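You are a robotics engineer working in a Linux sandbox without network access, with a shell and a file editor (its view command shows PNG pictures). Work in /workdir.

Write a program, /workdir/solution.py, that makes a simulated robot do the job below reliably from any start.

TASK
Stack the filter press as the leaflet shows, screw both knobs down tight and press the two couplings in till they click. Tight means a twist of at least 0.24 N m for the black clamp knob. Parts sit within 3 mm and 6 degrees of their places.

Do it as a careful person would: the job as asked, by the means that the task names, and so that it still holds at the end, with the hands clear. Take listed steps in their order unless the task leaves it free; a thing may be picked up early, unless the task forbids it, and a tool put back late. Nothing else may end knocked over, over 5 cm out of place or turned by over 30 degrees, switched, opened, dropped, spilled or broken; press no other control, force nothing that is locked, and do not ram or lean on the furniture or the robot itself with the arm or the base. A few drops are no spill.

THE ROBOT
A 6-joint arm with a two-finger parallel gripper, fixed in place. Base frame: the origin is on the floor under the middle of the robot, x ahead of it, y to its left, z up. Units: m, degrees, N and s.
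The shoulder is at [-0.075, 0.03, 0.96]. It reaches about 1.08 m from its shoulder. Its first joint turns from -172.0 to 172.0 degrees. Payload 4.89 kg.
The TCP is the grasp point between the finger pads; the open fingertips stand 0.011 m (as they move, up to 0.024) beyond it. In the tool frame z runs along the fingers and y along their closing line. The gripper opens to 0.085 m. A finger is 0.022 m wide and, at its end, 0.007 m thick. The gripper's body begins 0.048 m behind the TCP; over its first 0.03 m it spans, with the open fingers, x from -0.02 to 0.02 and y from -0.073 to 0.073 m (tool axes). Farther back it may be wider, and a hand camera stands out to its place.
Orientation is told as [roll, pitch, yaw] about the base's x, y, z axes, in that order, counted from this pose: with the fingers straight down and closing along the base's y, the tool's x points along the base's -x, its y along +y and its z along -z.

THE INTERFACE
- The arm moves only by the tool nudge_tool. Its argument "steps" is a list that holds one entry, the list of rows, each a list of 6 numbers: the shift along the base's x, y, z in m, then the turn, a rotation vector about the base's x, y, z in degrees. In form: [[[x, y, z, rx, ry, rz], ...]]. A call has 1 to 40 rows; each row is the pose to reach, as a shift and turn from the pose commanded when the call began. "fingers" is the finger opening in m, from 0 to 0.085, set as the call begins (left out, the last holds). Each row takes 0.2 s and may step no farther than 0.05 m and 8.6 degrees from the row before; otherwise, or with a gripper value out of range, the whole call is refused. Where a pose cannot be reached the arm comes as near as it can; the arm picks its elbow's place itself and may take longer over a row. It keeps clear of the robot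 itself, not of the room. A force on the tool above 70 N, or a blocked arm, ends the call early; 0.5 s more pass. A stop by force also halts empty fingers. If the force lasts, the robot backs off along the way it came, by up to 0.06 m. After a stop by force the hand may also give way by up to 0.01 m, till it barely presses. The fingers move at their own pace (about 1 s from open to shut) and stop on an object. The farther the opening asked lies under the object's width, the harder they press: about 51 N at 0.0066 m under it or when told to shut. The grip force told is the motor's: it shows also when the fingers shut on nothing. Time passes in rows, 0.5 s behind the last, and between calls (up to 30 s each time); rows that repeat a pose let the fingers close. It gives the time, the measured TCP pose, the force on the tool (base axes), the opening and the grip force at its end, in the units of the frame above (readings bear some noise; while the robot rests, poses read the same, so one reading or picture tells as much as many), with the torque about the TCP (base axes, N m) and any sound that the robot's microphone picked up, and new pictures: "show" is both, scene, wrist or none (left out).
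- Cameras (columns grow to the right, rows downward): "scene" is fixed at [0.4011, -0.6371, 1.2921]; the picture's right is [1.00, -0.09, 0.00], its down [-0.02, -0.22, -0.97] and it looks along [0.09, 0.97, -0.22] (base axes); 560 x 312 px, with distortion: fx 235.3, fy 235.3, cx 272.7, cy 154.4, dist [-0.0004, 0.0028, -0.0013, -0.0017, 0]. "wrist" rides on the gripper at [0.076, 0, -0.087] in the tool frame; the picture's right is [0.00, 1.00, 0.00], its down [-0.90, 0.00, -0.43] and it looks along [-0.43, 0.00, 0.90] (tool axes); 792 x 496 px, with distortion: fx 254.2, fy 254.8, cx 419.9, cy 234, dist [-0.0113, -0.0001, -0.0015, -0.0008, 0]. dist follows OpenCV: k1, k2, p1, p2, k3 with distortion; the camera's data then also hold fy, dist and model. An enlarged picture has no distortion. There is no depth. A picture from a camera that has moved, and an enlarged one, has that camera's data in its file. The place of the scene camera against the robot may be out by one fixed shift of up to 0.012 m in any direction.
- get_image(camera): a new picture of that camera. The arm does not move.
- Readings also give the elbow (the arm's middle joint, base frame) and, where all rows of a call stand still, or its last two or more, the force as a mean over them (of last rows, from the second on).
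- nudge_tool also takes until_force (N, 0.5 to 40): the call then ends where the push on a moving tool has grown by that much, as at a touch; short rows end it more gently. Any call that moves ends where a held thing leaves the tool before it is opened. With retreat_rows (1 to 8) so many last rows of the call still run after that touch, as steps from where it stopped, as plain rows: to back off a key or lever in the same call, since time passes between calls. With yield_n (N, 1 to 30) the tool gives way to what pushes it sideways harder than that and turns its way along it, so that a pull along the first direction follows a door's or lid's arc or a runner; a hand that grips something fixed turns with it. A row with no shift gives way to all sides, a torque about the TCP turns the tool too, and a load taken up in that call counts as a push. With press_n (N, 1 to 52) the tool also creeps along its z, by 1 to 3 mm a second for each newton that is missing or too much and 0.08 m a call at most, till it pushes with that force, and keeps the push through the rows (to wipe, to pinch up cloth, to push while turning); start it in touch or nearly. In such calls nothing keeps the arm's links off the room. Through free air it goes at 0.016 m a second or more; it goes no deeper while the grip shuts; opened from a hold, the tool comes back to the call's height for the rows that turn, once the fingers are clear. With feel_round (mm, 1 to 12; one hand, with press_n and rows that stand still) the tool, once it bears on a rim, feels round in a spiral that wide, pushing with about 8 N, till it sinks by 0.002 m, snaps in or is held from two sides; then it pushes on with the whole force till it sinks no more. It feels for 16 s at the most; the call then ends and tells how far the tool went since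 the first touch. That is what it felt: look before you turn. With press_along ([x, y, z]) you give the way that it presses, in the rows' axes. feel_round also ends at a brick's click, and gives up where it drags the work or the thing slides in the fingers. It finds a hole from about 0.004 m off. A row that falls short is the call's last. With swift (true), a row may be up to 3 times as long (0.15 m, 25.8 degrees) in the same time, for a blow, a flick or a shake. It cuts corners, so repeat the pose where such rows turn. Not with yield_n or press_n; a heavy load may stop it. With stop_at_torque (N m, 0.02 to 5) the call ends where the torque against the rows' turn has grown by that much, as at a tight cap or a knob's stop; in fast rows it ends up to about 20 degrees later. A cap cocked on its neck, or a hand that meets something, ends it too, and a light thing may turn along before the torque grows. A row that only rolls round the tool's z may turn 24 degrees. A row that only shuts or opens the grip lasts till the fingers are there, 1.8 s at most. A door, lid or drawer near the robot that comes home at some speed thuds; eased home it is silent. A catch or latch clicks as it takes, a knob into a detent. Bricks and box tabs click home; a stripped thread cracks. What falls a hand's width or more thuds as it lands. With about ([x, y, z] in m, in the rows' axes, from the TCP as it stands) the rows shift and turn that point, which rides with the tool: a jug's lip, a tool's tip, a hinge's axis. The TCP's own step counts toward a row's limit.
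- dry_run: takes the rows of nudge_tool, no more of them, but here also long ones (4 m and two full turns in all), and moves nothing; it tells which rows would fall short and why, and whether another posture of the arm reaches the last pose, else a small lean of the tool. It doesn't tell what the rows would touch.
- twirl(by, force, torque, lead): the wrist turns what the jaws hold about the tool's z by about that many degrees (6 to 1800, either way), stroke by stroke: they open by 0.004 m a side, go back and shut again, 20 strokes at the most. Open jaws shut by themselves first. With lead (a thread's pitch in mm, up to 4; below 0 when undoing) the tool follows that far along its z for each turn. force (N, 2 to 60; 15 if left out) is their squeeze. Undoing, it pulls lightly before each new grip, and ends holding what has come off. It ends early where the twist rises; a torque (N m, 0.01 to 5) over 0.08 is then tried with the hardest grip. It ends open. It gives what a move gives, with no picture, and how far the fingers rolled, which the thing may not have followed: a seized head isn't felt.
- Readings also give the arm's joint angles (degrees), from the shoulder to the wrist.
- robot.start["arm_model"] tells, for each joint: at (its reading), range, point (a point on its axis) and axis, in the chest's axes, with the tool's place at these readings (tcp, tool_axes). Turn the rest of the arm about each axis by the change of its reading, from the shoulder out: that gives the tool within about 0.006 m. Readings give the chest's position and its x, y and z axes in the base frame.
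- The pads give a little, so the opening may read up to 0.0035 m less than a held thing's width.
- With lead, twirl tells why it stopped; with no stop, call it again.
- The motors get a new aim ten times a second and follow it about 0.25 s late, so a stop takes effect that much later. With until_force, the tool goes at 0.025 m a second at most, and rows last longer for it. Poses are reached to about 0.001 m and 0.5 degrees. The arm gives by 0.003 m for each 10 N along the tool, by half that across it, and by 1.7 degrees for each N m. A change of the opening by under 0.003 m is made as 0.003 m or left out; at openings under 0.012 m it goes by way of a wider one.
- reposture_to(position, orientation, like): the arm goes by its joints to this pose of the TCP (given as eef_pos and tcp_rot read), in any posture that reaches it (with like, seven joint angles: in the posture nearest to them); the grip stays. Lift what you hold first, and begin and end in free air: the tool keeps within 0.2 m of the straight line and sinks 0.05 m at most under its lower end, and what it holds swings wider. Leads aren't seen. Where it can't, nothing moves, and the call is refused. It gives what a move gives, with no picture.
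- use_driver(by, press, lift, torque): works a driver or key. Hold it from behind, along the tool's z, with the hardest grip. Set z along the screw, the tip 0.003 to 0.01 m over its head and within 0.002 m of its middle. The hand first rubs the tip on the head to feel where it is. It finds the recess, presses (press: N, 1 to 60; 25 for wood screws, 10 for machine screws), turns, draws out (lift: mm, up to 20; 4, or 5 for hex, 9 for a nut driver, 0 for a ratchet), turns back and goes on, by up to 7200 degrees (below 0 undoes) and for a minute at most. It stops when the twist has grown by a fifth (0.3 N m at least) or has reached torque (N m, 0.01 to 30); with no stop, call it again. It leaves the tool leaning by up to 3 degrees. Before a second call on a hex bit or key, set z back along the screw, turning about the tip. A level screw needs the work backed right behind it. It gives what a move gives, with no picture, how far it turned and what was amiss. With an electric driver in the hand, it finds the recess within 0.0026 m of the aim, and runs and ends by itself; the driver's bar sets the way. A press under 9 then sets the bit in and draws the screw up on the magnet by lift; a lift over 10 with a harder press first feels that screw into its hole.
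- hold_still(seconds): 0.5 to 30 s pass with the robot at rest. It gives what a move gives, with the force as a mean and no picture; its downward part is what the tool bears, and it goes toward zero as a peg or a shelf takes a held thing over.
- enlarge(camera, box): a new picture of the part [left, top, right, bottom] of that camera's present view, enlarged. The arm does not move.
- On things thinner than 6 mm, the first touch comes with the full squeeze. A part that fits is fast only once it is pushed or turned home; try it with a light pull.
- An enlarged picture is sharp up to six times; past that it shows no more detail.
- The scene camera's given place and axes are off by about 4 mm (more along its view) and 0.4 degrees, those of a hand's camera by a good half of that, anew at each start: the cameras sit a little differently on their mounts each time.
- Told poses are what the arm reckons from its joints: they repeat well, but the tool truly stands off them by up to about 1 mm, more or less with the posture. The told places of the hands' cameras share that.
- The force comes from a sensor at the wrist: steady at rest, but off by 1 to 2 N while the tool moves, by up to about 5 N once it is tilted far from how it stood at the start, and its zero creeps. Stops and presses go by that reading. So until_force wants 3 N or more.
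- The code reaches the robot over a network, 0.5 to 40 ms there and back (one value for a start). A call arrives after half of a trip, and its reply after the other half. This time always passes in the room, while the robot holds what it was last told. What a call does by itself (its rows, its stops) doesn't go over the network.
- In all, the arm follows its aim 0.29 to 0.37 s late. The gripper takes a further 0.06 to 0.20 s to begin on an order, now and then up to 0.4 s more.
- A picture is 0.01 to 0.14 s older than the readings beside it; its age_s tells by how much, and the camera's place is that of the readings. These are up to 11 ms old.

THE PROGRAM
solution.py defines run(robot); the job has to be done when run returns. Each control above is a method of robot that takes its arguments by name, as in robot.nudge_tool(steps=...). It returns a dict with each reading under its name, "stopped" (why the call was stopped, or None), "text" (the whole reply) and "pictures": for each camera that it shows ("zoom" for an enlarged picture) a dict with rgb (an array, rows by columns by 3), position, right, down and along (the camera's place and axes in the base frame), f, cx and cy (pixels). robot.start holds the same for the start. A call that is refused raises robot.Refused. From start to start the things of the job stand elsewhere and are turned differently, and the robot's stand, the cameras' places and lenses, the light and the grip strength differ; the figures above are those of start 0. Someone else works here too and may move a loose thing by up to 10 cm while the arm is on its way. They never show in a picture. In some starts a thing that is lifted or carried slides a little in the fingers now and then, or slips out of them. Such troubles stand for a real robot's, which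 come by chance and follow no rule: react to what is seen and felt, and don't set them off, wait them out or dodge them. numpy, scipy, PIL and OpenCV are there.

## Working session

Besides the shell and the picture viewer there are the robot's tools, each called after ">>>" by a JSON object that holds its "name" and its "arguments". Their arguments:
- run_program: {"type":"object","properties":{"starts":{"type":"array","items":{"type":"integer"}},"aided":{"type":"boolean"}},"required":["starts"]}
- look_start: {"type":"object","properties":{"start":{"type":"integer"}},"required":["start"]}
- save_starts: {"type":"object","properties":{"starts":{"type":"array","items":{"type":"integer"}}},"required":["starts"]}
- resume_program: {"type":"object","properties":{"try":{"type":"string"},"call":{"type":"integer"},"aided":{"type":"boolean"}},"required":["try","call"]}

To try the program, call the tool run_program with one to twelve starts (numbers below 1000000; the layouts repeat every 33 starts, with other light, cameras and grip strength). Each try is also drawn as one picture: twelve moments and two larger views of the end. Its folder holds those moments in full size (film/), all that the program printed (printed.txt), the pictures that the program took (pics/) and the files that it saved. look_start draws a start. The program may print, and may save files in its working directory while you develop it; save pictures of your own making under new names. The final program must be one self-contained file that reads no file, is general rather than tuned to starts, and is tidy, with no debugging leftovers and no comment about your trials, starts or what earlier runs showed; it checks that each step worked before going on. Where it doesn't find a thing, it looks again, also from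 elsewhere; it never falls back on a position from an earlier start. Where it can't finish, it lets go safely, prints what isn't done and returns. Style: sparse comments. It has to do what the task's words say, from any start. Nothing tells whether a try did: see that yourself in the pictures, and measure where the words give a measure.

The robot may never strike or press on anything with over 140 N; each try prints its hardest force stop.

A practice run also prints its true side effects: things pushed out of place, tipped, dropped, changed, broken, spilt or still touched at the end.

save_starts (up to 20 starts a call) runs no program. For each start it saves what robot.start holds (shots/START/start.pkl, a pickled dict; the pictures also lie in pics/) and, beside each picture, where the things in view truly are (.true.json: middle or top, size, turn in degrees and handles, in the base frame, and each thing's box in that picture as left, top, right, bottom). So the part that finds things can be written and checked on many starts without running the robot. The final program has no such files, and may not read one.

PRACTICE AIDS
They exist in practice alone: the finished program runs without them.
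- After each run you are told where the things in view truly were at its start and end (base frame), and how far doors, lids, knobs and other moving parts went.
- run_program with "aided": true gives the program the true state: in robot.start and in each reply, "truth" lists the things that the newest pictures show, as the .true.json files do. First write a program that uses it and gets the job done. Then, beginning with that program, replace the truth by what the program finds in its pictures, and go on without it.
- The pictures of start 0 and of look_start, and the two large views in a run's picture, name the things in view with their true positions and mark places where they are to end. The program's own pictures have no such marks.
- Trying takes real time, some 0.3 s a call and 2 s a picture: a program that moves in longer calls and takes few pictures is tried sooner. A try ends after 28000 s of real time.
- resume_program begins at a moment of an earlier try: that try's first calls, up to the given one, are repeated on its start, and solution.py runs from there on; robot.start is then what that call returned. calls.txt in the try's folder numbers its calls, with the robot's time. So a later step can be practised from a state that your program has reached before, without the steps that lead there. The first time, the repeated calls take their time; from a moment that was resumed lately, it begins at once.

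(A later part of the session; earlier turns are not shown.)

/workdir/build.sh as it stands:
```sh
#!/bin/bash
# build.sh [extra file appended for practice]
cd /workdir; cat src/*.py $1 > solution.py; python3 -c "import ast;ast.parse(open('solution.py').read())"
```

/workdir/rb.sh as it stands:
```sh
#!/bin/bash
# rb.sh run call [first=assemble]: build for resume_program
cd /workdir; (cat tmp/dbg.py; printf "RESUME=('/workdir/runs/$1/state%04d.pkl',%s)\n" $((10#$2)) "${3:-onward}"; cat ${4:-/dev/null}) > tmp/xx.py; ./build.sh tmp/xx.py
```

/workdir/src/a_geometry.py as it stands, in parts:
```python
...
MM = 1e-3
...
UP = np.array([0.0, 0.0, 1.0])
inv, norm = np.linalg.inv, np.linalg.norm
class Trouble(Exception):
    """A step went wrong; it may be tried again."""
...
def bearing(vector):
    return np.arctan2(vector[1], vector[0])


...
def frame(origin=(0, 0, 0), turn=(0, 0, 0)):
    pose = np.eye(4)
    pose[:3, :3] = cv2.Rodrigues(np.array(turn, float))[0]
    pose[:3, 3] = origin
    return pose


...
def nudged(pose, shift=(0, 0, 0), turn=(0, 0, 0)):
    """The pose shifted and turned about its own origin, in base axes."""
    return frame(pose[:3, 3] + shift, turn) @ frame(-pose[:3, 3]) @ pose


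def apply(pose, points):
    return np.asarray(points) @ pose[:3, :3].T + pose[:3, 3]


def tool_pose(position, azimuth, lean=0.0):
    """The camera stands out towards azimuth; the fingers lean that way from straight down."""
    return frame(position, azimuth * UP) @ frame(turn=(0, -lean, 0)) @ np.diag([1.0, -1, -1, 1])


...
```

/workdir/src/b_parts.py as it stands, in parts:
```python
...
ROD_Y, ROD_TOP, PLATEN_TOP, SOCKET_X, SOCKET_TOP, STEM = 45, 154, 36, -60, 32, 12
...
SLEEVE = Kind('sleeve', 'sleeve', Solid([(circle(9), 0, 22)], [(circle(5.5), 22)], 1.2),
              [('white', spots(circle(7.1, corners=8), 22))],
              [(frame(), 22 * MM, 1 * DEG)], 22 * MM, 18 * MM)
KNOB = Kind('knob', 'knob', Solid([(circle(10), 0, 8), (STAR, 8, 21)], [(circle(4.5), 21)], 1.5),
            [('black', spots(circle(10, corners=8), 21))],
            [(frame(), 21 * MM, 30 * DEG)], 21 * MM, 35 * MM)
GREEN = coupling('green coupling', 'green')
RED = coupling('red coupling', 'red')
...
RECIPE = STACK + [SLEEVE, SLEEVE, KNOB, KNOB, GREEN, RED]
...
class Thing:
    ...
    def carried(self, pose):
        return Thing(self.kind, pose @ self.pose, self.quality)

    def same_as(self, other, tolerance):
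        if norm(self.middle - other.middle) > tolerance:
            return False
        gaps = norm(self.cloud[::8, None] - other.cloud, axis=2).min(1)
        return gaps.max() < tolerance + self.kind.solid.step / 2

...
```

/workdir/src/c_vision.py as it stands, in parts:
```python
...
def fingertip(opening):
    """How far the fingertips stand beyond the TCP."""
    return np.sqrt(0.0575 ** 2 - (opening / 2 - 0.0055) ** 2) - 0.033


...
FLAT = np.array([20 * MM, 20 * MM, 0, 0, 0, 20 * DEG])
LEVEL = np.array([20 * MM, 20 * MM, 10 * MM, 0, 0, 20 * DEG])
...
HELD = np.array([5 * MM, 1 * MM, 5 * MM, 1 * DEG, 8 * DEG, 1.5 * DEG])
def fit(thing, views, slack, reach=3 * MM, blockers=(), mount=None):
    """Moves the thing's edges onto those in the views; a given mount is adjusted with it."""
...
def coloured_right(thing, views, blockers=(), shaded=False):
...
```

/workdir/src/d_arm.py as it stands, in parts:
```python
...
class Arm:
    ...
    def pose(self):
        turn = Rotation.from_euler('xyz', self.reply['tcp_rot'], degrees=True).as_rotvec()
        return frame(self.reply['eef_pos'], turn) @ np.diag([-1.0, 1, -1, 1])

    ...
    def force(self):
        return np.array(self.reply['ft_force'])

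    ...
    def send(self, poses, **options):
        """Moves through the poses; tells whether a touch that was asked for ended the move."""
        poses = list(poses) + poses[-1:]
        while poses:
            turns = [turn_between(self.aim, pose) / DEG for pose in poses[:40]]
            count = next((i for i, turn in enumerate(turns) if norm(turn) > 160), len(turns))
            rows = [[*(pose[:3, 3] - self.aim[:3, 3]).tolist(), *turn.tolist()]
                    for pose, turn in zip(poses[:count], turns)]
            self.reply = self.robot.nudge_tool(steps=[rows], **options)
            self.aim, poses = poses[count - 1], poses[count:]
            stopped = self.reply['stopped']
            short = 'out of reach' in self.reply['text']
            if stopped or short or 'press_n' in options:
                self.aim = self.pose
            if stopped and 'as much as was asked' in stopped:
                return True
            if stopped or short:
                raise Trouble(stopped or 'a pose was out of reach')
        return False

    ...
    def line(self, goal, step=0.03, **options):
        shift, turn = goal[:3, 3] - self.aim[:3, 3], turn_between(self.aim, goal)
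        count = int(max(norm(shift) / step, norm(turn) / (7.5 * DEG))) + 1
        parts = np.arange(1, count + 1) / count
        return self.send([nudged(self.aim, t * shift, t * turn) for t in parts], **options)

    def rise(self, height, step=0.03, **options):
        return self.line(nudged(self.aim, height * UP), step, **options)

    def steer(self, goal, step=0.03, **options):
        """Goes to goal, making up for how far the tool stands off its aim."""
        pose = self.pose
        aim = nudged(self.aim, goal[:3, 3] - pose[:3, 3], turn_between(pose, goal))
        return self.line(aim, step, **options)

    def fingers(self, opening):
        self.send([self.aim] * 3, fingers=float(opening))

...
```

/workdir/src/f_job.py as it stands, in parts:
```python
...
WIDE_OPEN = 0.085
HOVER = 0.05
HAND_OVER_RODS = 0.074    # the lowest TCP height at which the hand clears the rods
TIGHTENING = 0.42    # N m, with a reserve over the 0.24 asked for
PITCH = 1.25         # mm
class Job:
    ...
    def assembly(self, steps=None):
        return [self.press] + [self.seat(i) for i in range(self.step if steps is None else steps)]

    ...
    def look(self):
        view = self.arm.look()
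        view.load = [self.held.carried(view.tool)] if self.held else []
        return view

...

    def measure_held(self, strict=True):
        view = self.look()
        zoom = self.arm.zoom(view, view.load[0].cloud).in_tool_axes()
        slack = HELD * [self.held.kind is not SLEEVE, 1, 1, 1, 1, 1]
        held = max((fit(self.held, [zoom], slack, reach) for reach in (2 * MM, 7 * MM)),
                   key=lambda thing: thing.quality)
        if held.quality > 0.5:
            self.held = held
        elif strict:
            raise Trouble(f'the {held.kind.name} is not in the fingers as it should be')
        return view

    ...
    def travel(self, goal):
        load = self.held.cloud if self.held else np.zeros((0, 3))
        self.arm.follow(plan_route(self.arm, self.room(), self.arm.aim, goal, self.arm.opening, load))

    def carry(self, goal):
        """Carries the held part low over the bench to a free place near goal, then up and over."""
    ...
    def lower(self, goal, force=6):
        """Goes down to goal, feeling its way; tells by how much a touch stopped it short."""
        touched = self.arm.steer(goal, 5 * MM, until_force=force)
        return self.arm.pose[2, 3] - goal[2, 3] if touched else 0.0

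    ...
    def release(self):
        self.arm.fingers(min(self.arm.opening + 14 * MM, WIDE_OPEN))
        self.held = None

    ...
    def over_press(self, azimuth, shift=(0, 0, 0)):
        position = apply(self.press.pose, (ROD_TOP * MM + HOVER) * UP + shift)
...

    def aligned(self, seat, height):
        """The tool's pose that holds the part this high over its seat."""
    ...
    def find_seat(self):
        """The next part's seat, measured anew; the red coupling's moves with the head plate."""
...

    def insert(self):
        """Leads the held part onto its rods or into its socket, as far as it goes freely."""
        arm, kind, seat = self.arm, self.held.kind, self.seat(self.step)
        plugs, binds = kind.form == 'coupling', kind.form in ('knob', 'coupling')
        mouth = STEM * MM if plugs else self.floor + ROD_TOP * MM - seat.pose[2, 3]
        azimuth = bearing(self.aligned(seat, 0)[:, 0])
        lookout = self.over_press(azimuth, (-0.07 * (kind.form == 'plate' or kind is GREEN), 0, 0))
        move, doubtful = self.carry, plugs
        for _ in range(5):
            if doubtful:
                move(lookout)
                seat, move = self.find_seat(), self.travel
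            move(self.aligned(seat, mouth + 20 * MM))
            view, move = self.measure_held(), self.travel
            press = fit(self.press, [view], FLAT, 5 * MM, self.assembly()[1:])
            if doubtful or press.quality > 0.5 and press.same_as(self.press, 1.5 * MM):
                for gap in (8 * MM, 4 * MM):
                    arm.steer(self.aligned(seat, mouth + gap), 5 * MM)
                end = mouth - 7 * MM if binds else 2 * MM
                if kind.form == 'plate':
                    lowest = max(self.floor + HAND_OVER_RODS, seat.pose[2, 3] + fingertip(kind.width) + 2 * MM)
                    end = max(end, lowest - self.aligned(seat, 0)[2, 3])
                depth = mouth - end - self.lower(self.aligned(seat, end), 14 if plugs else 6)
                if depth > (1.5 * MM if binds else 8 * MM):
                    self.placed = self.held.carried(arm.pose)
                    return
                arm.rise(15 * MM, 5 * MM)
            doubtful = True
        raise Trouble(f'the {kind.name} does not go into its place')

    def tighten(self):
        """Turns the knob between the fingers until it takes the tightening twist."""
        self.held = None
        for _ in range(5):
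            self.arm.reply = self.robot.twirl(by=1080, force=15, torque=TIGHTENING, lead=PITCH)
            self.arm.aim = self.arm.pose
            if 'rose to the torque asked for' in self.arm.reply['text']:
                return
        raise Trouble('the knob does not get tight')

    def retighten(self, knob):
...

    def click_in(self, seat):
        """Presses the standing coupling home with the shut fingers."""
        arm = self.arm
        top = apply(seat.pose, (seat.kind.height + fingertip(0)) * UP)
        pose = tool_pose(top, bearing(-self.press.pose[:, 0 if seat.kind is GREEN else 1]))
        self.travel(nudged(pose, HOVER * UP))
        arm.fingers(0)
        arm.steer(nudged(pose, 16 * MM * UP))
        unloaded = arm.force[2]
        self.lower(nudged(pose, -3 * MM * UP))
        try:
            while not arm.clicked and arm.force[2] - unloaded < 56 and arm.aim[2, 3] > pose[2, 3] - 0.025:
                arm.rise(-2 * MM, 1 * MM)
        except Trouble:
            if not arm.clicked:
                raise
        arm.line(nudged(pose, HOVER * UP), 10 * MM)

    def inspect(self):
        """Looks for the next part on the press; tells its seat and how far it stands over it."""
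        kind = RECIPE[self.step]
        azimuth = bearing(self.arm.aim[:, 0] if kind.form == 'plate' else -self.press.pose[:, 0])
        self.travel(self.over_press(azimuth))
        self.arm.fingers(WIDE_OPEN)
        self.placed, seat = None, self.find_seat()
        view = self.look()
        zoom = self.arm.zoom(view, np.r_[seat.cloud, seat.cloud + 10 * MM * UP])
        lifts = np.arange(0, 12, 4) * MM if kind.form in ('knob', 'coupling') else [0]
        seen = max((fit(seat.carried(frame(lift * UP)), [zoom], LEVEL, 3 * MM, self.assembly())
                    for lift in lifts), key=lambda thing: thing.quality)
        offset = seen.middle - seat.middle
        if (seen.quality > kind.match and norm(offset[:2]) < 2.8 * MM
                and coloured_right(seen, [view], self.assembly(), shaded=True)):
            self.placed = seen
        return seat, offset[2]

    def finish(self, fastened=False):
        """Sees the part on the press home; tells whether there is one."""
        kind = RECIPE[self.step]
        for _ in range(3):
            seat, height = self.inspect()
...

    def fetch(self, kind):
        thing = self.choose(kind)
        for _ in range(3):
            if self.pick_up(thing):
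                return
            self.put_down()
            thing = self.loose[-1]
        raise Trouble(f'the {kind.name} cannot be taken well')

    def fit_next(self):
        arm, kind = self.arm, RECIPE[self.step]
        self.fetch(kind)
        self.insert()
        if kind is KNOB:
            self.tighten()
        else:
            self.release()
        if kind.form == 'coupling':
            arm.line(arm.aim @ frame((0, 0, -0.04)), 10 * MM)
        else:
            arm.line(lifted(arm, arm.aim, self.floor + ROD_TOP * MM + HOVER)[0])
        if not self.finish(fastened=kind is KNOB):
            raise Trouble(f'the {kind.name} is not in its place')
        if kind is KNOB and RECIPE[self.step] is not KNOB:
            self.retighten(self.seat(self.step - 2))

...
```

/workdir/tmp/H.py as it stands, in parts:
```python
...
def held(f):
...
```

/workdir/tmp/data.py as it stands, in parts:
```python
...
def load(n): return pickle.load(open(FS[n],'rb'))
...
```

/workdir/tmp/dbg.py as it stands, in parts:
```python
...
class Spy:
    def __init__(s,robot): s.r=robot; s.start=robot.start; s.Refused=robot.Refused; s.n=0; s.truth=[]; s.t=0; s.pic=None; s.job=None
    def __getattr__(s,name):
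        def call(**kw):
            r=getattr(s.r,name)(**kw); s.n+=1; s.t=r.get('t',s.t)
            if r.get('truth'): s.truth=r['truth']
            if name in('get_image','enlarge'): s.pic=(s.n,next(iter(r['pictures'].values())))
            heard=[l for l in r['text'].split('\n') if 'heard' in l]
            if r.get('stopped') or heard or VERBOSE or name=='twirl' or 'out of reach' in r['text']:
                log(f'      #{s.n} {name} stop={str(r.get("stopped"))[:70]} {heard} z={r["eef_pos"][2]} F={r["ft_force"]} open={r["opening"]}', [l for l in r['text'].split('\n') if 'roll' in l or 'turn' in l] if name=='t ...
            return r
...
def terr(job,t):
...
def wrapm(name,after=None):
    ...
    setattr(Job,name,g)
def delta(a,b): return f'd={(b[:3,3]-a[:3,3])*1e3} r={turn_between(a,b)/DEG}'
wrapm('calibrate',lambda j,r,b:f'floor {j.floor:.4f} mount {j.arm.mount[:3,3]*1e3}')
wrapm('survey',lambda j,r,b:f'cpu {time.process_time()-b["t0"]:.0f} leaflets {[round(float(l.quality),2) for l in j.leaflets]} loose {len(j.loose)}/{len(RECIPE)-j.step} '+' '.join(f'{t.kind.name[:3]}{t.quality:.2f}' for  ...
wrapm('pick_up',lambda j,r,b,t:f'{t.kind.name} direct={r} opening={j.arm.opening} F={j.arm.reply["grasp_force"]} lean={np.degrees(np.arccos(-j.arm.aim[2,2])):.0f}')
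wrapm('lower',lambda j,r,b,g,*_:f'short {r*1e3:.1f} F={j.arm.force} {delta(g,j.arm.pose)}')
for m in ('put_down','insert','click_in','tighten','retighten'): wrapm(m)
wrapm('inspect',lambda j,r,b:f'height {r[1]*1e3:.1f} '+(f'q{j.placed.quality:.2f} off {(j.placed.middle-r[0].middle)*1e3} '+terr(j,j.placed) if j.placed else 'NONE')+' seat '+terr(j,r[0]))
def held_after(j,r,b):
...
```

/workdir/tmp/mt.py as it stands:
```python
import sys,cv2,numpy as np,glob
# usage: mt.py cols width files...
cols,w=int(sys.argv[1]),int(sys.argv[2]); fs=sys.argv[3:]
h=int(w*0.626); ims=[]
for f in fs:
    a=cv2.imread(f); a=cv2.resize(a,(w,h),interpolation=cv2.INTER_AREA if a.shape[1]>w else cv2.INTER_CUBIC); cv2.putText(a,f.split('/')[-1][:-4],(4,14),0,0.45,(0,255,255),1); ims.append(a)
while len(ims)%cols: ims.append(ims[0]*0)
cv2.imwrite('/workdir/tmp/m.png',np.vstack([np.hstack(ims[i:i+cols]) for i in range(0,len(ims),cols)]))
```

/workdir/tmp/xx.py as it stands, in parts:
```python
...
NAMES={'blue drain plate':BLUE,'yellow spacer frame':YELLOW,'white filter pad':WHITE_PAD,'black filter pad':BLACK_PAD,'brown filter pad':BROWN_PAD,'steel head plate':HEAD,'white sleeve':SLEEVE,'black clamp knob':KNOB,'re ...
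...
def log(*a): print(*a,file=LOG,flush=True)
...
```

```bash
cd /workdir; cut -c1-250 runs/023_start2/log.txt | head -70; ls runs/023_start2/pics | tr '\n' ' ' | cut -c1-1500
```

```text
#392 t972 s14 lower short 0.0 F=[-0.2 -0.4  0.8] d=[ 0.46 -0.38 -0.23] r=[-0.17  0.15  0.06]
      #393 twirl stop=the twist at the wrist rose to the torque asked for [] z=0.9144 F=[0.1, -0.3, 0.2] open=0.052 ['fingers rolled: 39.0']
#393 t988 s14 tighten 
#394 t990 s14 retighten 
--- #394 fit_next 14 green coupling
#398   measure green coupling q0.63 d=[ 0.04 -0.5   0.  ] r=[-0.    0.    0.73] err [-0.53 -0.09  0.04]
#401 t1001 s14 lower short 0.0 F=[-0.5  0.1  0.3] d=[-0.34  0.66 -0.44] r=[-0.31 -0.07 -0.02]
#405 t1005 s14 measure_held green coupling q0.72 d=[ 0.67  0.09 -2.67] r=[-0.01  2.8   0.05] err [-0.23  0.85  1.17]
#405 t1005 s14 pick_up green coupling direct=False opening=0.0164 F=30.2 lean=0
#408 t1007 s14 measure_held green coupling q0.69 d=[-0.07  0.   -0.02] r=[-0.01  0.13 -0.  ] err [-0.47  0.89  1.17]
      #409 nudge_tool stop=stopped in row 8: the force on the tool changed by as much as was aske [] z=0.7662 F=[-0.5, -0.1, 0.2] open=0.0164 
#409 t1010 s14 lower short 1.5 F=[-0.5 -0.1  0.2] d=[-0.58  0.15  1.53] r=[-0.02 -0.06  0.26]
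#411 t1013 s14 put_down 
#415   measure green coupling q0.72 d=[ 0.81 -1.01  0.  ] r=[-0.    0.    0.51] err [ 0.73 -0.   -0.4 ]
#418 t1022 s14 lower short 0.0 F=[ 1.  -2.   0.4] d=[-0.09 -0.38 -0.12] r=[-0.31 -0.26  0.16]
#422 t1026 s14 measure_held green coupling q0.79 d=[ 0.31 -0.28 -0.18] r=[-0.11  2.54  0.28] err [ 0.29 -0.13 -1.77]
#422 t1026 s14 pick_up green coupling direct=True opening=0.0164 F=27.7 lean=45
#426   measure press q0.83 d=[ 0.58 -0.41  0.  ] r=[ 0.    0.   -0.05] 
#429 t1039 s14 measure_held green coupling q0.78 d=[ 0.49 -0.04 -0.64] r=[ 0.08 -2.68 -0.17] err [-0.89 -0.02  0.53]
      #432 nudge_tool stop=stopped in row 4: the force on the tool changed by as much as was aske [] z=0.8066 F=[1.0, -0.9, 4.2] open=0.0164 
#432 t1043 s14 lower short 7.5 F=[ 1.  -0.9  4.2] d=[0.25 0.34 7.45] r=[-0.09 -0.64  0.41]
#436   measure press q0.80 d=[-0.13  0.31  0.  ] r=[ 0.  0. -0.] 
#439 t1054 s14 measure_held green coupling q0.77 d=[ 0.31 -0.03 -0.22] r=[0.01 2.56 0.01] err [-0.59  0.39  0.64]
#442 t1058 s14 lower short 0.0 F=[-4.5 -2.1 11.9] d=[-1.47  0.08  3.68] r=[-0.48 -0.68 -0.13]
#442 t1058 s14 insert 
#448   measure press q0.82 d=[-0.63  0.09  0.  ] r=[ 0.    0.   -0.01] 
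#450 t1071 s14 inspect height 5.7 NONE seat err [  0.96   1.   -11.4 ]
TROUBLE the green coupling is not in its place
--- #450 take_stock 14 green coupling
#465 t1096 s14 survey cpu 8 leaflets [0.87] loose 1/2 red0.72
#469   measure press q0.80 d=[0.62 0.75 0.  ] r=[ 0.    0.   -0.57] 
#471 t1110 s14 inspect height 4.4 NONE seat err [  1.14   1.21 -11.4 ]
--- #471 fit_next 14 green coupling
TROUBLE no green coupling is in sight and within reach
--- #471 take_stock 14 green coupling
#486 t1134 s14 survey cpu 7 leaflets [0.84] loose 1/2 red0.73
#490   measure press q0.79 d=[0.57 1.06 0.  ] r=[ 0.    0.   -0.13] 
#492 t1146 s14 inspect height 9.5 NONE seat err [  1.09   0.98 -11.4 ]
--- #492 fit_next 14 green coupling
TROUBLE no green coupling is in sight and within reach
--- #492 take_stock 14 green coupling
#507 t1171 s14 survey cpu 5 leaflets [0.87] loose 1/2 red0.71
#511   measure press q0.84 d=[-0.72 -0.17  0.  ] r=[ 0.    0.   -0.43] 
#513 t1183 s14 inspect height 11.9 NONE seat err [  0.97   0.73 -11.4 ]
--- #513 fit_next 14 green coupling
TROUBLE no green coupling is in sight and within reach
--- #513 take_stock 14 green coupling
#528 t1207 s14 survey cpu 6 leaflets [0.99] loose 1/2 red0.72
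#532   measure press q0.79 d=[0.93 1.07 0.  ] r=[ 0.    0.   -0.28] 
#534 t1219 s14 inspect height 11.0 NONE seat err [  1.31   0.86 -11.4 ]
--- #534 fit_next 14 green coupling
TROUBLE no green coupling is in sight and within reach
--- #534 take_stock 14 green coupling
#549 t1244 s14 survey cpu 7 leaflets [0.89] loose 1/2 red0.69
#553   measure press q0.74 d=[0.58 1.23 0.  ] r=[0.   0.   0.18] 
#555 t1256 s14 inspect height 2.5 NONE seat err [  1.26   1.08 -11.4 ]
--- #555 fit_next 14 green coupling
TROUBLE no green coupling is in sight and within reach
--- #555 take_stock 14 green coupling
TROUBLE the press is not where it was
end 578 1300.5 309.821594953537
434_zoom.json 434_zoom.png 443_wrist.json 443_wrist.png 444_zoom.json 444_zoom.png 450_wrist.json 450_wrist.png 451_zoom.json 451_zoom.png 453_wrist.json 453_wrist.png 454_zoom.json 454_zoom.png 460_wrist.json 460_wrist.png 461_zoom.json 461_zoom.png 468_wrist.json 468_wrist.png 469_zoom.json 469_zoom.png 472_wrist.json 472_wrist.png 473_zoom.json 473_zoom.png 475_wrist.json 475_wrist.png 476_zoom.json 476_zoom.png 482_wrist.json 482_wrist.png 483_zoom.json 483_zoom.png 485_wrist.json 485_wrist.png 486_zoom.json 486_zoom.png 494_wrist.json 494_wrist.png 495_zoom.json 495_zoom.png 496_wrist.json 496_wrist.png 497_zoom.json 497_zoom.png 503_wrist.json 503_wrist.png 505_wrist.json 505_wrist.png 507_wrist.json 507_wrist.png 509_wrist.json 509_wrist.png 511_wrist.json 511_wrist.png 513_wrist.json 513_wrist.png 516_wrist.json 516_wrist.png 517_zoom.json 517_zoom.png 518_wrist.json 518_wrist.png 519_zoom.json 519_zoom.png 524_wrist.json 524_wrist.png 526_wrist.json 526_wrist.png 528_wrist.json 528_wrist.png 530_wrist.json 530_wrist.png 532_wrist.json 532_wrist.png 534_wrist.json 534_wrist.png 538_wrist.json 538_wrist.png 539_zoom.json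 539_zoom.png 540_wrist.json 540_wrist.png 541_zoom.json 541_zoom.png 546_wrist.json 546_wrist.png 548_wrist.json 548_wrist.png 550_wrist.json 550_wrist.png 552_wrist.json 552_wrist.png 554_wrist.json 554_wrist.png 556_wrist.json 556_wrist.png 559_wrist.json 559_wrist.png 560_zoom.json 560_zoom.png 561_wrist.json 561_wrist.png 562_zoom.json 562_zoom.png
```

```bash
cd /workdir; P=runs/023_start2/pics; python3 tmp/mt.py 3 520 $P/483_zoom.png $P/486_zoom.png $P/494_wrist.png $P/495_zoom.png $P/497_zoom.png $P/519_zoom.png
```

```text
(no output)
```

View /workdir/tmp/m.png

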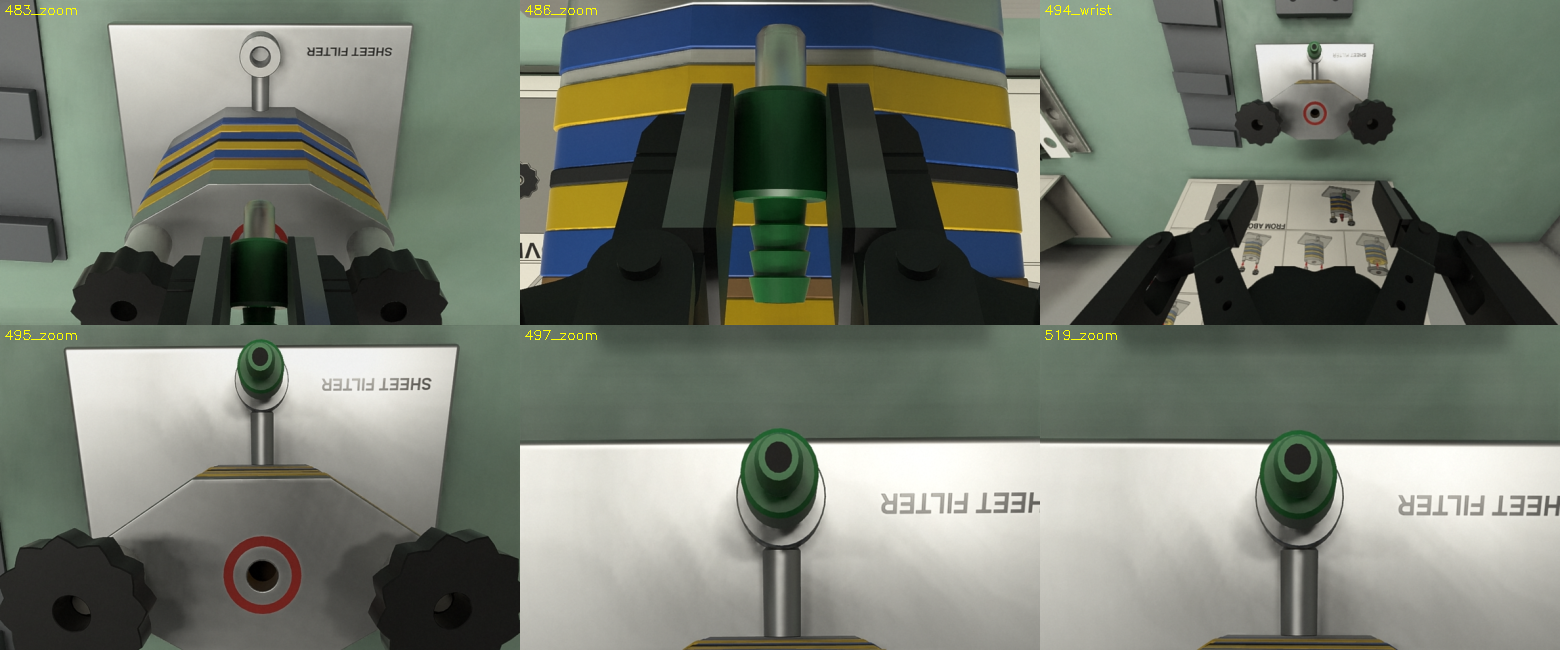

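```bash
cd /workdir; cat > tmp/x.py <<'E'
def first(j):
    global VERBOSE
    arm=j.arm
    for kind,off,full in ((GREEN,(0.002,0,0),False),(RED,(0,0.002,0),True)):
        j.fetch(kind)
        arm.fingers(0.008)
        seat=j.seat(j.step); az=bearing(j.aligned(seat,0)[:,0])
        j.carry(j.over_press(az,(-0.07*(kind is GREEN),0,0))); seat=j.find_seat(); log('seat',seat.middle)
        j.travel(j.aligned(seat,0.032)); j.measure_held()
        for g in (0.02,0.015): arm.steer(nudged(j.aligned(seat,g),off),5*MM)
        def tr(): 
            r=j.robot.get_image(camera='wrist'); return [u['centre'] for u in j.robot.truth if NAMES.get(u['name']) is kind]
        log('z0',arm.pose[:3,3]*1e3,tr(),arm.force)
        j.lower(nudged(j.aligned(seat,0.005),off),4); log('touch',arm.pose[:3,3]*1e3,tr(),arm.force)
        arm.reply=j.robot.nudge_tool(steps=[[[0.0]*6]*3],press_n=50 if full else 16,press_along=[0,0,-1],feel_round=3); arm.aim=arm.pose
        log(arm.reply['text']); log('after',arm.pose[:3,3]*1e3,tr(),arm.force)
        arm.send([arm.aim]*3); log('rest',arm.pose[:3,3]*1e3,tr(),arm.force)
        j.placed=j.held.carried(arm.pose); j.release(); log('open',tr())
        arm.line(arm.aim @ frame((0, 0, -0.04)), 10 * MM); log('away',tr())
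        if not full:
            VERBOSE=True; j.click_in(seat); VERBOSE=False; log('clicked',tr())
        j.step+=1; j.placed=None
RESUME=(RESUME[0],first)
E
python3 - <<'E'
s=open('/workdir/src/f_job.py').read()
s=s.replace("slack = HELD * [self.held.kind is not SLEEVE, 1, 1, 1, 1, 1]","slack = HELD * [kind is not SLEEVE, 1, 1, 1, 0.1 if kind.form == 'coupling' else 1, 1]")
s=s.replace("""    def measure_held(self, strict=True):
        view = self.look()
""","""    def measure_held(self, strict=True):
        kind, view = self.held.kind, self.look()
""").replace("f'the {held.kind.name} is not in the fingers","f'the {kind.name} is not in the fingers")
open('/workdir/src/f_job.py','w').write(s)
E
./rb.sh 022_start2 389 onward tmp/x.py
```

```text
(no output)
```

>>> {"name": "resume_program", "arguments": {"try": "022_start2", "call": 389, "aided": true}}

```text
start 2: the program ran to its end; ended at 1085 s after 79 calls; force stops 0; side effects: none; picture: runs/024_start2/film.png
truly, at the start (base frame, m): blue drain plate middle [0.491, -0.125, 0.745], turned 109.0 degrees; white filter pad middle [0.699, -0.336, 0.756], turned -94.0 degrees; yellow spacer frame middle [0.455, 0.151, 0.745], turned -5.0 degrees; blue drain plate middle [0.479, 0.006, 0.745], turned 176.0 degrees; black filter pad middle [0.789, -0.342, 0.756], turned -94.0 degrees; yellow spacer frame middle [0.667, 0.165, 0.745], turned -95.0 degrees; blue drain plate middle [0.793, 0.009, 0.745], turned -118.0 degrees; brown filter pad middle [0.61, -0.33, 0.756], turned -94.0 degrees; yellow spacer frame middle [0.854, 0.149, 0.745], turned 176.0 degrees; steel head plate middle [0.603, -0.491, 0.747], turned 99.0 degrees; white sleeve middle [0.529, -0.262, 0.751],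 turned 174.0 degrees; white sleeve middle [0.668, -0.474, 0.751], turned -35.0 degrees; black clamp knob middle [0.839, -0.207, 0.75], turned -168.0 degrees; black clamp knob middle [0.721, -0.48, 0.75], turned 21.0 degrees; red inlet coupling middle [0.486, -0.22, 0.748], turned -73.0 degrees; green outlet coupling middle [0.698, 0.054, 0.748], turned 32.0 degrees
truly, at the end (base frame, m): blue drain plate middle [0.723, -0.159, 0.805], turned 90.0 degrees; white filter pad middle [0.724, -0.16, 0.788], turned -90.0 degrees; yellow spacer frame middle [0.723, -0.16, 0.819], turned -90.0 degrees; blue drain plate middle [0.723, -0.16, 0.781], turned 90.0 degrees; black filter pad middle [0.723, -0.16, 0.812], turned -90.0 degrees; yellow spacer frame middle [0.723, -0.16, 0.843], turned 90.0 degrees; blue drain plate middle [0.724, -0.16, 0.829], turned 90.0 degrees; brown filter pad middle [0.723, -0.16, 0.836], turned -90.0 degrees; yellow spacer frame middle [0.723, -0.16, 0.795], turned 90.0 degrees; steel head plate middle [0.724, -0.16, 0.855], turned 90.0 degrees; white sleeve middle [0.724, -0.115, 0.873], turned -157.0 degrees; black clamp knob middle [0.723, -0.205, 0.894], turned 91.0 degrees; black clamp knob middle [0.723, -0.115, 0.894], turned 63.0 degrees; red inlet coupling middle [0.569, -0.245, 0.749], turned -61.0 degrees; green outlet coupling middle [0.663, -0.16, 0.783], turned 164.0 degrees; coupling block middle [0.598, -0.16, 0.749], turned -90.0 degrees
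self.travel(goal)
    ~~~~~~~~~~~^^^^^^
  File "solution.py", line 1030, in travel
    self.arm.follow(plan_route(self.arm, self.room(), self.arm.aim, goal, self.arm.opening, load))
    ~~~~~~~~~~~~~~~^^^^^^^^^^^^^^^^^^^^^^^^^^^^^^^^^^^^^^^^^^^^^^^^^^^^^^^^^^^^^^^^^^^^^^^^^^^^^^^
  File "solution.py", line 647, in follow
    self.send(poses or [self.aim])
    ~~~~~~~~~^^^^^^^^^^^^^^^^^^^^^
  File "solution.py", line 639, in send
    raise Trouble(stopped or 'a pose was out of reach')
<run_path>.Trouble: stopped in row 4: the held thing left the tool; the commanded pose is now the measured one
```

```bash
cd /workdir; cut -c1-250 runs/024_start2/log.txt | grep -v "joint angles\|^elbow\|^chest"
```

```text
#393   measure green coupling q0.62 d=[ 0.07 -0.59  0.  ] r=[ 0.   -0.    0.91] err [-0.44 -0.13  0.04]
#396 t978 s14 lower short 0.0 F=[-0.1  0.   0.4] d=[-0.12  0.7  -0.14] r=[ 0.26  0.16 -0.2 ]
#400 t982 s14 measure_held green coupling q0.72 d=[ 0.05  0.41 -0.24] r=[-0.   -0.2   0.25] err [-0.61  0.17  0.46]
#400 t982 s14 pick_up green coupling direct=False opening=0.0164 F=29.0 lean=0
#403 t984 s14 measure_held green coupling q0.65 d=[-0.19 -0.04  0.32] r=[-0.01 -0.17 -0.07] err [0.24 0.01 0.11]
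      #404 nudge_tool stop=stopped in row 8: the force on the tool changed by as much as was aske [] z=0.7659 F=[-0.4, -0.3, 1.0] open=0.0164 
#404 t987 s14 lower short 1.4 F=[-0.4 -0.3  1. ] d=[-0.25 -0.09  1.42] r=[-0.08  0.36  0.22]
#406 t990 s14 put_down 
#410   measure green coupling q0.69 d=[-0.18 -0.41  0.  ] r=[ 0.   -0.    0.36] err [ 0.69 -0.44 -0.4 ]
#413 t1000 s14 lower short 0.0 F=[ 1.2 -1.7 -0.1] d=[-0.23  0.58  0.18] r=[-0.5   0.29  0.01]
#417 t1004 s14 measure_held green coupling q0.75 d=[ 0.92  0.25 -0.5 ] r=[-0.07  0.08  0.13] err [ 0.57 -0.42  0.17]
#417 t1004 s14 pick_up green coupling direct=True opening=0.0164 F=27.9 lean=45
#422   measure press q0.80 d=[ 0.22 -0.55  0.  ] r=[ 0.    0.   -0.06] 
seat [ 0.66 -0.16  0.78]
#425 t1018 s14 measure_held green coupling q0.68 d=[0.   0.   0.03] r=[-0.01  0.23  0.01] err [-0.4   0.45 -0.02]
z0 [ 647.4 -159.9  808. ] [[0.666, -0.16, 0.797]] [-0.2 -0.4  3. ]
      #429 nudge_tool stop=stopped in row 3: the force on the tool changed by as much as was aske [] z=0.8062 F=[-0.3, -0.1, 3.9] open=0.0164 
#429 t1022 s14 lower short 7.6 F=[-0.3 -0.1  3.9] d=[-0.06 -0.48  7.58] r=[-0.05 -0.09 -0.23]
touch [ 647.2 -159.9  806.2] [[0.666, -0.16, 0.795]] [-0.3 -0.1  3.9]
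      #431 nudge_tool stop=stopped in row 3: it sank and bears again, or is held from two sides;  [] z=0.7988 F=[1.3, -0.5, 4.6] open=0.0164 
t: 1027.2
eef_pos: [0.644, -0.159, 0.7988]
tcp_rot: [-0.3, -46.8, -1.0]
ft_force: [1.3, -0.5, 4.6]
mean force: [-0.95, -0.37, 10.83]
torque: [0.02, 0.23, 0.09]
opening: 0.0164
grasp_force: 47.2
joints allow a turn about the tool's z of: [200.0, -140.0]
the tool went since the first touch: [-0.0032, 0.0008, -0.007]
stopped in row 3: it sank and bears again, or is held from two sides; the commanded pose is now the measured one
after [ 644.  -159.   798.8] [[0.663, -0.16, 0.788]] [ 1.3 -0.5  4.6]
rest [ 644.  -159.   798.8] [[0.663, -0.16, 0.788]] [ 0.3 -0.4  2.7]
open [[0.663, -0.16, 0.788]]
away [[0.663, -0.16, 0.788]]
      #439 nudge_tool stop=None [] z=0.88 F=[0.1, -0.4, 0.4] open=0.03 
      #440 nudge_tool stop=None [] z=0.88 F=[0.0, -0.3, 0.4] open=0.0 
      #441 nudge_tool stop=None [] z=0.846 F=[-0.6, -0.6, -0.2] open=0.0 
      #442 nudge_tool stop=stopped in row 5: the force on the tool changed by as much as was aske [] z=0.8347 F=[-0.1, 0.0, 0.6] open=0.0 
#442 t1042 s14 lower short 7.9 F=[-0.1  0.   0.6] d=[ 0.94 -0.76  7.87] r=[ 0.1  -0.3   0.02]
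      #443 nudge_tool stop=None [] z=0.8347 F=[-0.9, 0.3, 4.6] open=0.0 
      #444 nudge_tool stop=None [] z=0.8347 F=[-1.3, 0.4, 8.7] open=0.0 
      #445 nudge_tool stop=None [] z=0.8346 F=[-0.5, 0.6, 12.9] open=0.0 
      #446 nudge_tool stop=None [] z=0.8342 F=[-0.4, 0.4, 17.3] open=0.0 
      #447 nudge_tool stop=None [] z=0.8337 F=[-0.7, 0.9, 21.0] open=0.0 
      #448 nudge_tool stop=None [] z=0.8334 F=[-0.5, 0.5, 23.8] open=0.0 
      #449 nudge_tool stop=None [] z=0.8331 F=[-1.7, 0.7, 28.0] open=0.0 
      #450 nudge_tool stop=None ['heard: snap'] z=0.8295 F=[-2.2, 0.4, 24.2] open=0.0 
      #451 nudge_tool stop=None [] z=0.8794 F=[-0.5, -0.4, -1.0] open=0.0 
#451 t1057 s14 click_in 
clicked [[0.663, -0.16, 0.783]]
#457   measure red coupling q0.62 d=[-0.04  0.25  0.  ] r=[ 0.   -0.    0.63] err [-0.98  0.03  0.04]
#460 t1071 s15 lower short 0.0 F=[ 0.3 -0.4  3.3] d=[-0.05  0.22  0.64] r=[ 0.06 -0.19 -0.07]
#464 t1075 s15 measure_held red coupling q0.82 d=[ 0.67 -0.13 -0.64] r=[-0.04  0.07  0.09] err [-0.21  0.3   0.43]
#464 t1075 s15 pick_up red coupling direct=True opening=0.0164 F=28.7 lean=45
      #468 nudge_tool stop=stopped in row 4: the held thing left the tool; the commanded pose is  [] z=0.89 F=[0.0, -0.8, -0.5] open=0.0092 
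Traceback (most recent call last):
  File "solution.py", line 1394, in run
    try: resume(spy,*RESUME) if RESUME else _run(spy)
         ~~~~~~^^^^^^^^^^^^^
  File "solution.py", line 1385, in resume
    first(j)
    ~~~~~^^^
  File "solution.py", line 1405, in first
    j.carry(j.over_press(az,(-0.07*(kind is GREEN),0,0))); seat=j.find_seat(); log('seat',seat.middle)
    ~~~~~~~^^^^^^^^^^^^^^^^^^^^^^^^^^^^^^^^^^^^^^^^^^^^^^
  File "solution.py", line 1042, in carry
    self.travel(goal)
    ~~~~~~~~~~~^^^^^^
  File "solution.py", line 1030, in travel
    self.arm.follow(plan_route(self.arm, self.room(), self.arm.aim, goal, self.arm.opening, load))
    ~~~~~~~~~~~~~~~^^^^^^^^^^^^^^^^^^^^^^^^^^^^^^^^^^^^^^^^^^^^^^^^^^^^^^^^^^^^^^^^^^^^^^^^^^^^^^^
  File "solution.py", line 647, in follow
    self.send(poses or [self.aim])
    ~~~~~~~~~^^^^^^^^^^^^^^^^^^^^^
  File "solution.py", line 639, in send
    raise Trouble(stopped or 'a pose was out of reach')
<run_path>.Trouble: stopped in row 4: the held thing left the tool; the commanded pose is now the measured one

end 468 1085.1 130.92986798286438
```

```bash
cd /workdir; python3 - <<'E'
s=open('src/f_job.py').read()
def rep(a,b,new):
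    global s
    i=s.index(a); j=s.index(b,i) if b else len(s)
    s=s[:i]+new+s[j:]
rep("    def insert(self):","    def tighten",'''    def thread_on(self, seat, mouth):
        """Leads the held part down the rods as far as it goes freely; tells whether it is on."""
        kind = seat.kind
        end = mouth - 7 * MM if kind is KNOB else 2 * MM
        if kind.form == 'plate':
            lowest = max(self.floor + HAND_OVER_RODS, seat.pose[2, 3] + fingertip(kind.width) + 2 * MM)
            end = max(end, lowest - self.aligned(seat, 0)[2, 3])
        depth = mouth - end - self.lower(self.aligned(seat, end))
        return depth > (1.5 * MM if kind is KNOB else 8 * MM)

    def plug_in(self, seat, mouth):
        """Feels for the socket with the held coupling; tells whether the stem is in."""
        arm = self.arm
        arm.fingers(seat.kind.width - 8 * MM)
        if self.lower(self.aligned(seat, mouth - 6 * MM), force=4) > 10 * MM:
            return False
        arm.send([arm.aim] * 2, press_n=14, press_along=[0, 0, -1], feel_round=3)
        return self.held.carried(arm.pose).pose[2, 3] < seat.pose[2, 3] + mouth - 3.5 * MM

    def insert(self):
        """Brings the held part onto its rods or into its socket."""
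        arm, kind, seat = self.arm, self.held.kind, self.seat(self.step)
        plugs = kind.form == 'coupling'
        mouth = STEM * MM if plugs else self.floor + ROD_TOP * MM - seat.pose[2, 3]
        azimuth = bearing(self.aligned(seat, 0)[:, 0])
        lookout = self.over_press(azimuth, (-0.07 * (kind.form == 'plate' or kind is GREEN), 0, 0))
        move, doubtful = self.carry, False
        for _ in range(5):
            if doubtful:
                self.travel(lookout)
                seat = self.find_seat()
            move(self.aligned(seat, mouth + 20 * MM))
            view, move = self.measure_held(), self.travel
            press = fit(self.press, [view], FLAT, 5 * MM, self.assembly()[1:])
            if doubtful or plugs or press.quality > 0.5 and press.same_as(self.press, 1.5 * MM):
                for gap in (8 * MM, 4 * MM):
                    arm.steer(self.aligned(seat, mouth + gap), 5 * MM)
                if (self.plug_in if plugs else self.thread_on)(seat, mouth):
                    self.placed = self.held.carried(arm.pose)
                    return
                arm.rise(15 * MM, 5 * MM)
            doubtful = True
        raise Trouble(f'the {kind.name} does not go into its place')

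''')
rep("    def click_in(self, seat):","    def fetch",'''    def click_in(self, seat):
        """Presses the standing coupling with the shut fingers; tells whether it is then home."""
        arm = self.arm
        top = apply(seat.pose, (seat.kind.height + fingertip(0)) * UP)
        home = tool_pose(top, bearing(-self.press.pose[:, 0 if seat.kind is GREEN else 1]))
        self.travel(nudged(home, HOVER * UP))
        arm.fingers(0)
        arm.steer(nudged(home, 16 * MM * UP))
        unloaded = arm.force[2]
        if not self.lower(nudged(home, -8 * MM * UP)):
            raise Trouble(f'the {seat.kind.name} is not in its socket')
        try:
            while not arm.clicked and arm.force[2] - unloaded < 56 and arm.pose[2, 3] > top[2] + 0.5 * MM:
                arm.rise(-2 * MM, 1 * MM)
        except Trouble:
            if not arm.clicked:
                raise
        height = arm.pose[2, 3] - top[2]
        arm.line(nudged(home, HOVER * UP), 10 * MM)
        return abs(height) < 2.2 * MM

    def inspect(self):
        """Looks whether the next part is on the press; tells its seat."""
        kind = RECIPE[self.step]
        azimuth = bearing(self.arm.aim[:, 0] if kind.form == 'plate' else -self.press.pose[:, 0])
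        self.travel(self.over_press(azimuth))
        self.arm.fingers(WIDE_OPEN)
        self.placed, seat, view = None, self.find_seat(), self.look()
        if kind.form == 'coupling':
            seen = Thing(kind, nudged(seat.pose, 6 * MM * UP), 1.0)
        else:
            zoom = self.arm.zoom(view, np.r_[seat.cloud, seat.cloud + 10 * MM * UP])
            seen = max((fit(seat.carried(frame(lift * UP)), [zoom], LEVEL, 3 * MM, self.assembly())
                        for lift in np.arange(0, 12 if kind is KNOB else 1, 4) * MM),
                       key=lambda thing: thing.quality)
        if (seen.quality > kind.match and norm((seen.middle - seat.middle)[:2]) < PLAY
                and coloured_right(seen, [view], self.assembly(), shaded=True)):
            self.placed = seen
        return seat

    def finish(self, tight=False):
        """Sees the part on the press home; tells whether there is one."""
        for _ in range(3):
            seat = self.inspect()
            if not self.placed:
                return False
            if seat.kind.form == 'coupling':
                home = self.click_in(seat)
            else:
                home = norm(self.placed.middle - seat.middle) < PLAY and (tight or seat.kind is not KNOB)
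            if home:
                self.step, self.placed = self.step + 1, None
                return True
            if seat.kind is KNOB:
                self.retighten(self.placed)
                tight = True
        raise Trouble(f'the {seat.kind.name} does not come home')

''')
s=s.replace("self.finish(fastened=kind is KNOB)","self.finish(tight=True)")
s=s.replace("HOVER = 0.05\n","HOVER = 0.05\nPLAY = 2.8 * MM\n")
open('src/f_job.py','w').write(s)
s=open('src/d_arm.py').read()
s=s.replace("""            if stopped and 'as much as was asked' in stopped:
                return True
""","""            felt = stopped and 'feel_round' in options and 'left the tool' not in stopped
            if felt or stopped and 'as much as was asked' in stopped:
                return True
""")
open('src/d_arm.py','w').write(s)
s=open('tmp/dbg.py').read()
s=s.replace("""f'height {r[1]*1e3:.1f} '+(f'q{j.placed.quality:.2f} off {(j.placed.middle-r[0].middle)*1e3} '+terr(j,j.placed) if j.placed else 'NONE')+' seat '+terr(j,r[0]))""","""(f'q{j.placed.quality:.2f} off {(j.placed.middle-r.middle)*1e3} '+terr(j,j.placed) if j.placed else 'NONE')+' seat '+terr(j,r))""")
s=s.replace("for m in ('put_down','insert','click_in','tighten','retighten'): wrapm(m)","for m in ('put_down','insert','tighten','retighten'): wrapm(m)\nfor m in ('click_in','plug_in'): wrapm(m,lambda j,r,*_:r)")
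s=s.replace("""z={r["eef_pos"][2]}""","""p={r["eef_pos"]}""")
s=s.replace("""+' '.join(f'{t.kind.name[:3]}{t.quality:.2f}' for t in j.loose))""","""+' '.join(f'{t.kind.name[:3]}{t.quality:.2f}' for t in j.loose)+missing(j))""")
s=s.replace("def delta(a,b):","""def missing(j):
    known=j.loose+j.assembly()[1:]
    return ''.join(f"\\n   UNKNOWN {u}" for u in j.robot.seen if not any(t.kind is NAMES[u['name']] and norm(t.middle-u['centre'])<0.005 for t in known))
def delta(a,b):""")
s=s.replace("            if r.get('truth'): s.truth=r['truth']\n","""            if r.get('truth'):
                s.truth=r['truth']; s.recent=(s.recent+[s.truth])[-4:]; s.seen=list({(u['name'],tuple(u['centre'])):{k:v for k,v in u.items() if k in('name','centre','size','yaw','turn','tilt')} for T in s.recent for u in T if u['name'] in NAMES and 'centre' in u}.values())
""").replace("s.truth=[];","s.truth=[]; s.recent=[]; s.seen=[];")
open('tmp/dbg.py','w').write(s)
E
./rb.sh 022_start2 389; python3 -c "
import json;print(json.load(open('/workdir/shots/2/pics/000_scene.true.json'))[:3])" 2>/dev/null || find shots/2 | head
```

```text
shots/2
shots/2/start.pkl
shots/2/pics
shots/2/pics/000_wrist.true.json
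shots/2/pics/000_scene.png
shots/2/pics/000_wrist.json
shots/2/pics/000_scene.json
shots/2/pics/000_scene.true.json
shots/2/pics/000_wrist.png
```

>>> {"name": "resume_program", "arguments": {"try": "022_start2", "call": 389, "aided": true}}

```text
start 2: the program ran to its end; ended at 1273 s after 167 calls; force stops 0; side effects: none; picture: runs/025_start2/film.png
truly, at the start (base frame, m): blue drain plate middle [0.491, -0.125, 0.745], turned 109.0 degrees; white filter pad middle [0.699, -0.336, 0.756], turned -94.0 degrees; yellow spacer frame middle [0.455, 0.151, 0.745], turned -5.0 degrees; blue drain plate middle [0.479, 0.006, 0.745], turned 176.0 degrees; black filter pad middle [0.789, -0.342, 0.756], turned -94.0 degrees; yellow spacer frame middle [0.667, 0.165, 0.745], turned -95.0 degrees; blue drain plate middle [0.793, 0.009, 0.745], turned -118.0 degrees; brown filter pad middle [0.61, -0.33, 0.756], turned -94.0 degrees; yellow spacer frame middle [0.854, 0.149, 0.745], turned 176.0 degrees; steel head plate middle [0.603, -0.491, 0.747], turned 99.0 degrees; white sleeve middle [0.529, -0.262, 0.751], turned 174.0 degrees; white sleeve middle [0.668, -0.474, 0.751], turned -35.0 degrees; black clamp knob middle [0.839, -0.207, 0.75], turned -168.0 degrees; black clamp knob middle [0.721, -0.48, 0.75], turned 21.0 degrees; red inlet coupling middle [0.486, -0.22, 0.748], turned -73.0 degrees; green outlet coupling middle [0.698, 0.054, 0.748], turned 32.0 degrees
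truly, at the end (base frame, m): blue drain plate middle [0.723, -0.159, 0.805], turned 90.0 degrees; yellow spacer frame middle [0.723, -0.16, 0.819], turned -90.0 degrees; blue drain plate middle [0.723, -0.16, 0.781], turned 90.0 degrees; black filter pad middle [0.723, -0.16, 0.812], turned -90.0 degrees; yellow spacer frame middle [0.723, -0.16, 0.843], turned 90.0 degrees; blue drain plate middle [0.724, -0.16, 0.829], turned 90.0 degrees; brown filter pad middle [0.723, -0.16, 0.836], turned -90.0 degrees; yellow spacer frame middle [0.723, -0.16, 0.795], turned 90.0 degrees; steel head plate middle [0.724, -0.16, 0.855], turned 90.0 degrees; white sleeve middle [0.724, -0.115, 0.873], turned -157.0 degrees; white sleeve middle [0.722, -0.205, 0.872], turned -6.0 degrees; black clamp knob middle [0.723, -0.205, 0.894], turned 91.0 degrees; black clamp knob middle [0.723, -0.115, 0.894], turned 63.0 degrees; red inlet coupling middle [0.486, -0.22, 0.748], turned -73.0 degrees; green outlet coupling middle [0.662, -0.16, 0.788], turned 165.0 degrees; filter press base middle [0.711, -0.16, 0.817], turned -90.0 degrees
Trouble: the green coupling is not in its place
Trouble: no green coupling is in sight and within reach
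Trouble: no green coupling is in sight and within reach
Trouble: no green coupling is in sight and within reach
Trouble: the press is not where it was
Trouble: no green coupling is in sight and within reach
Trouble: no green coupling is in sight and within reach
```

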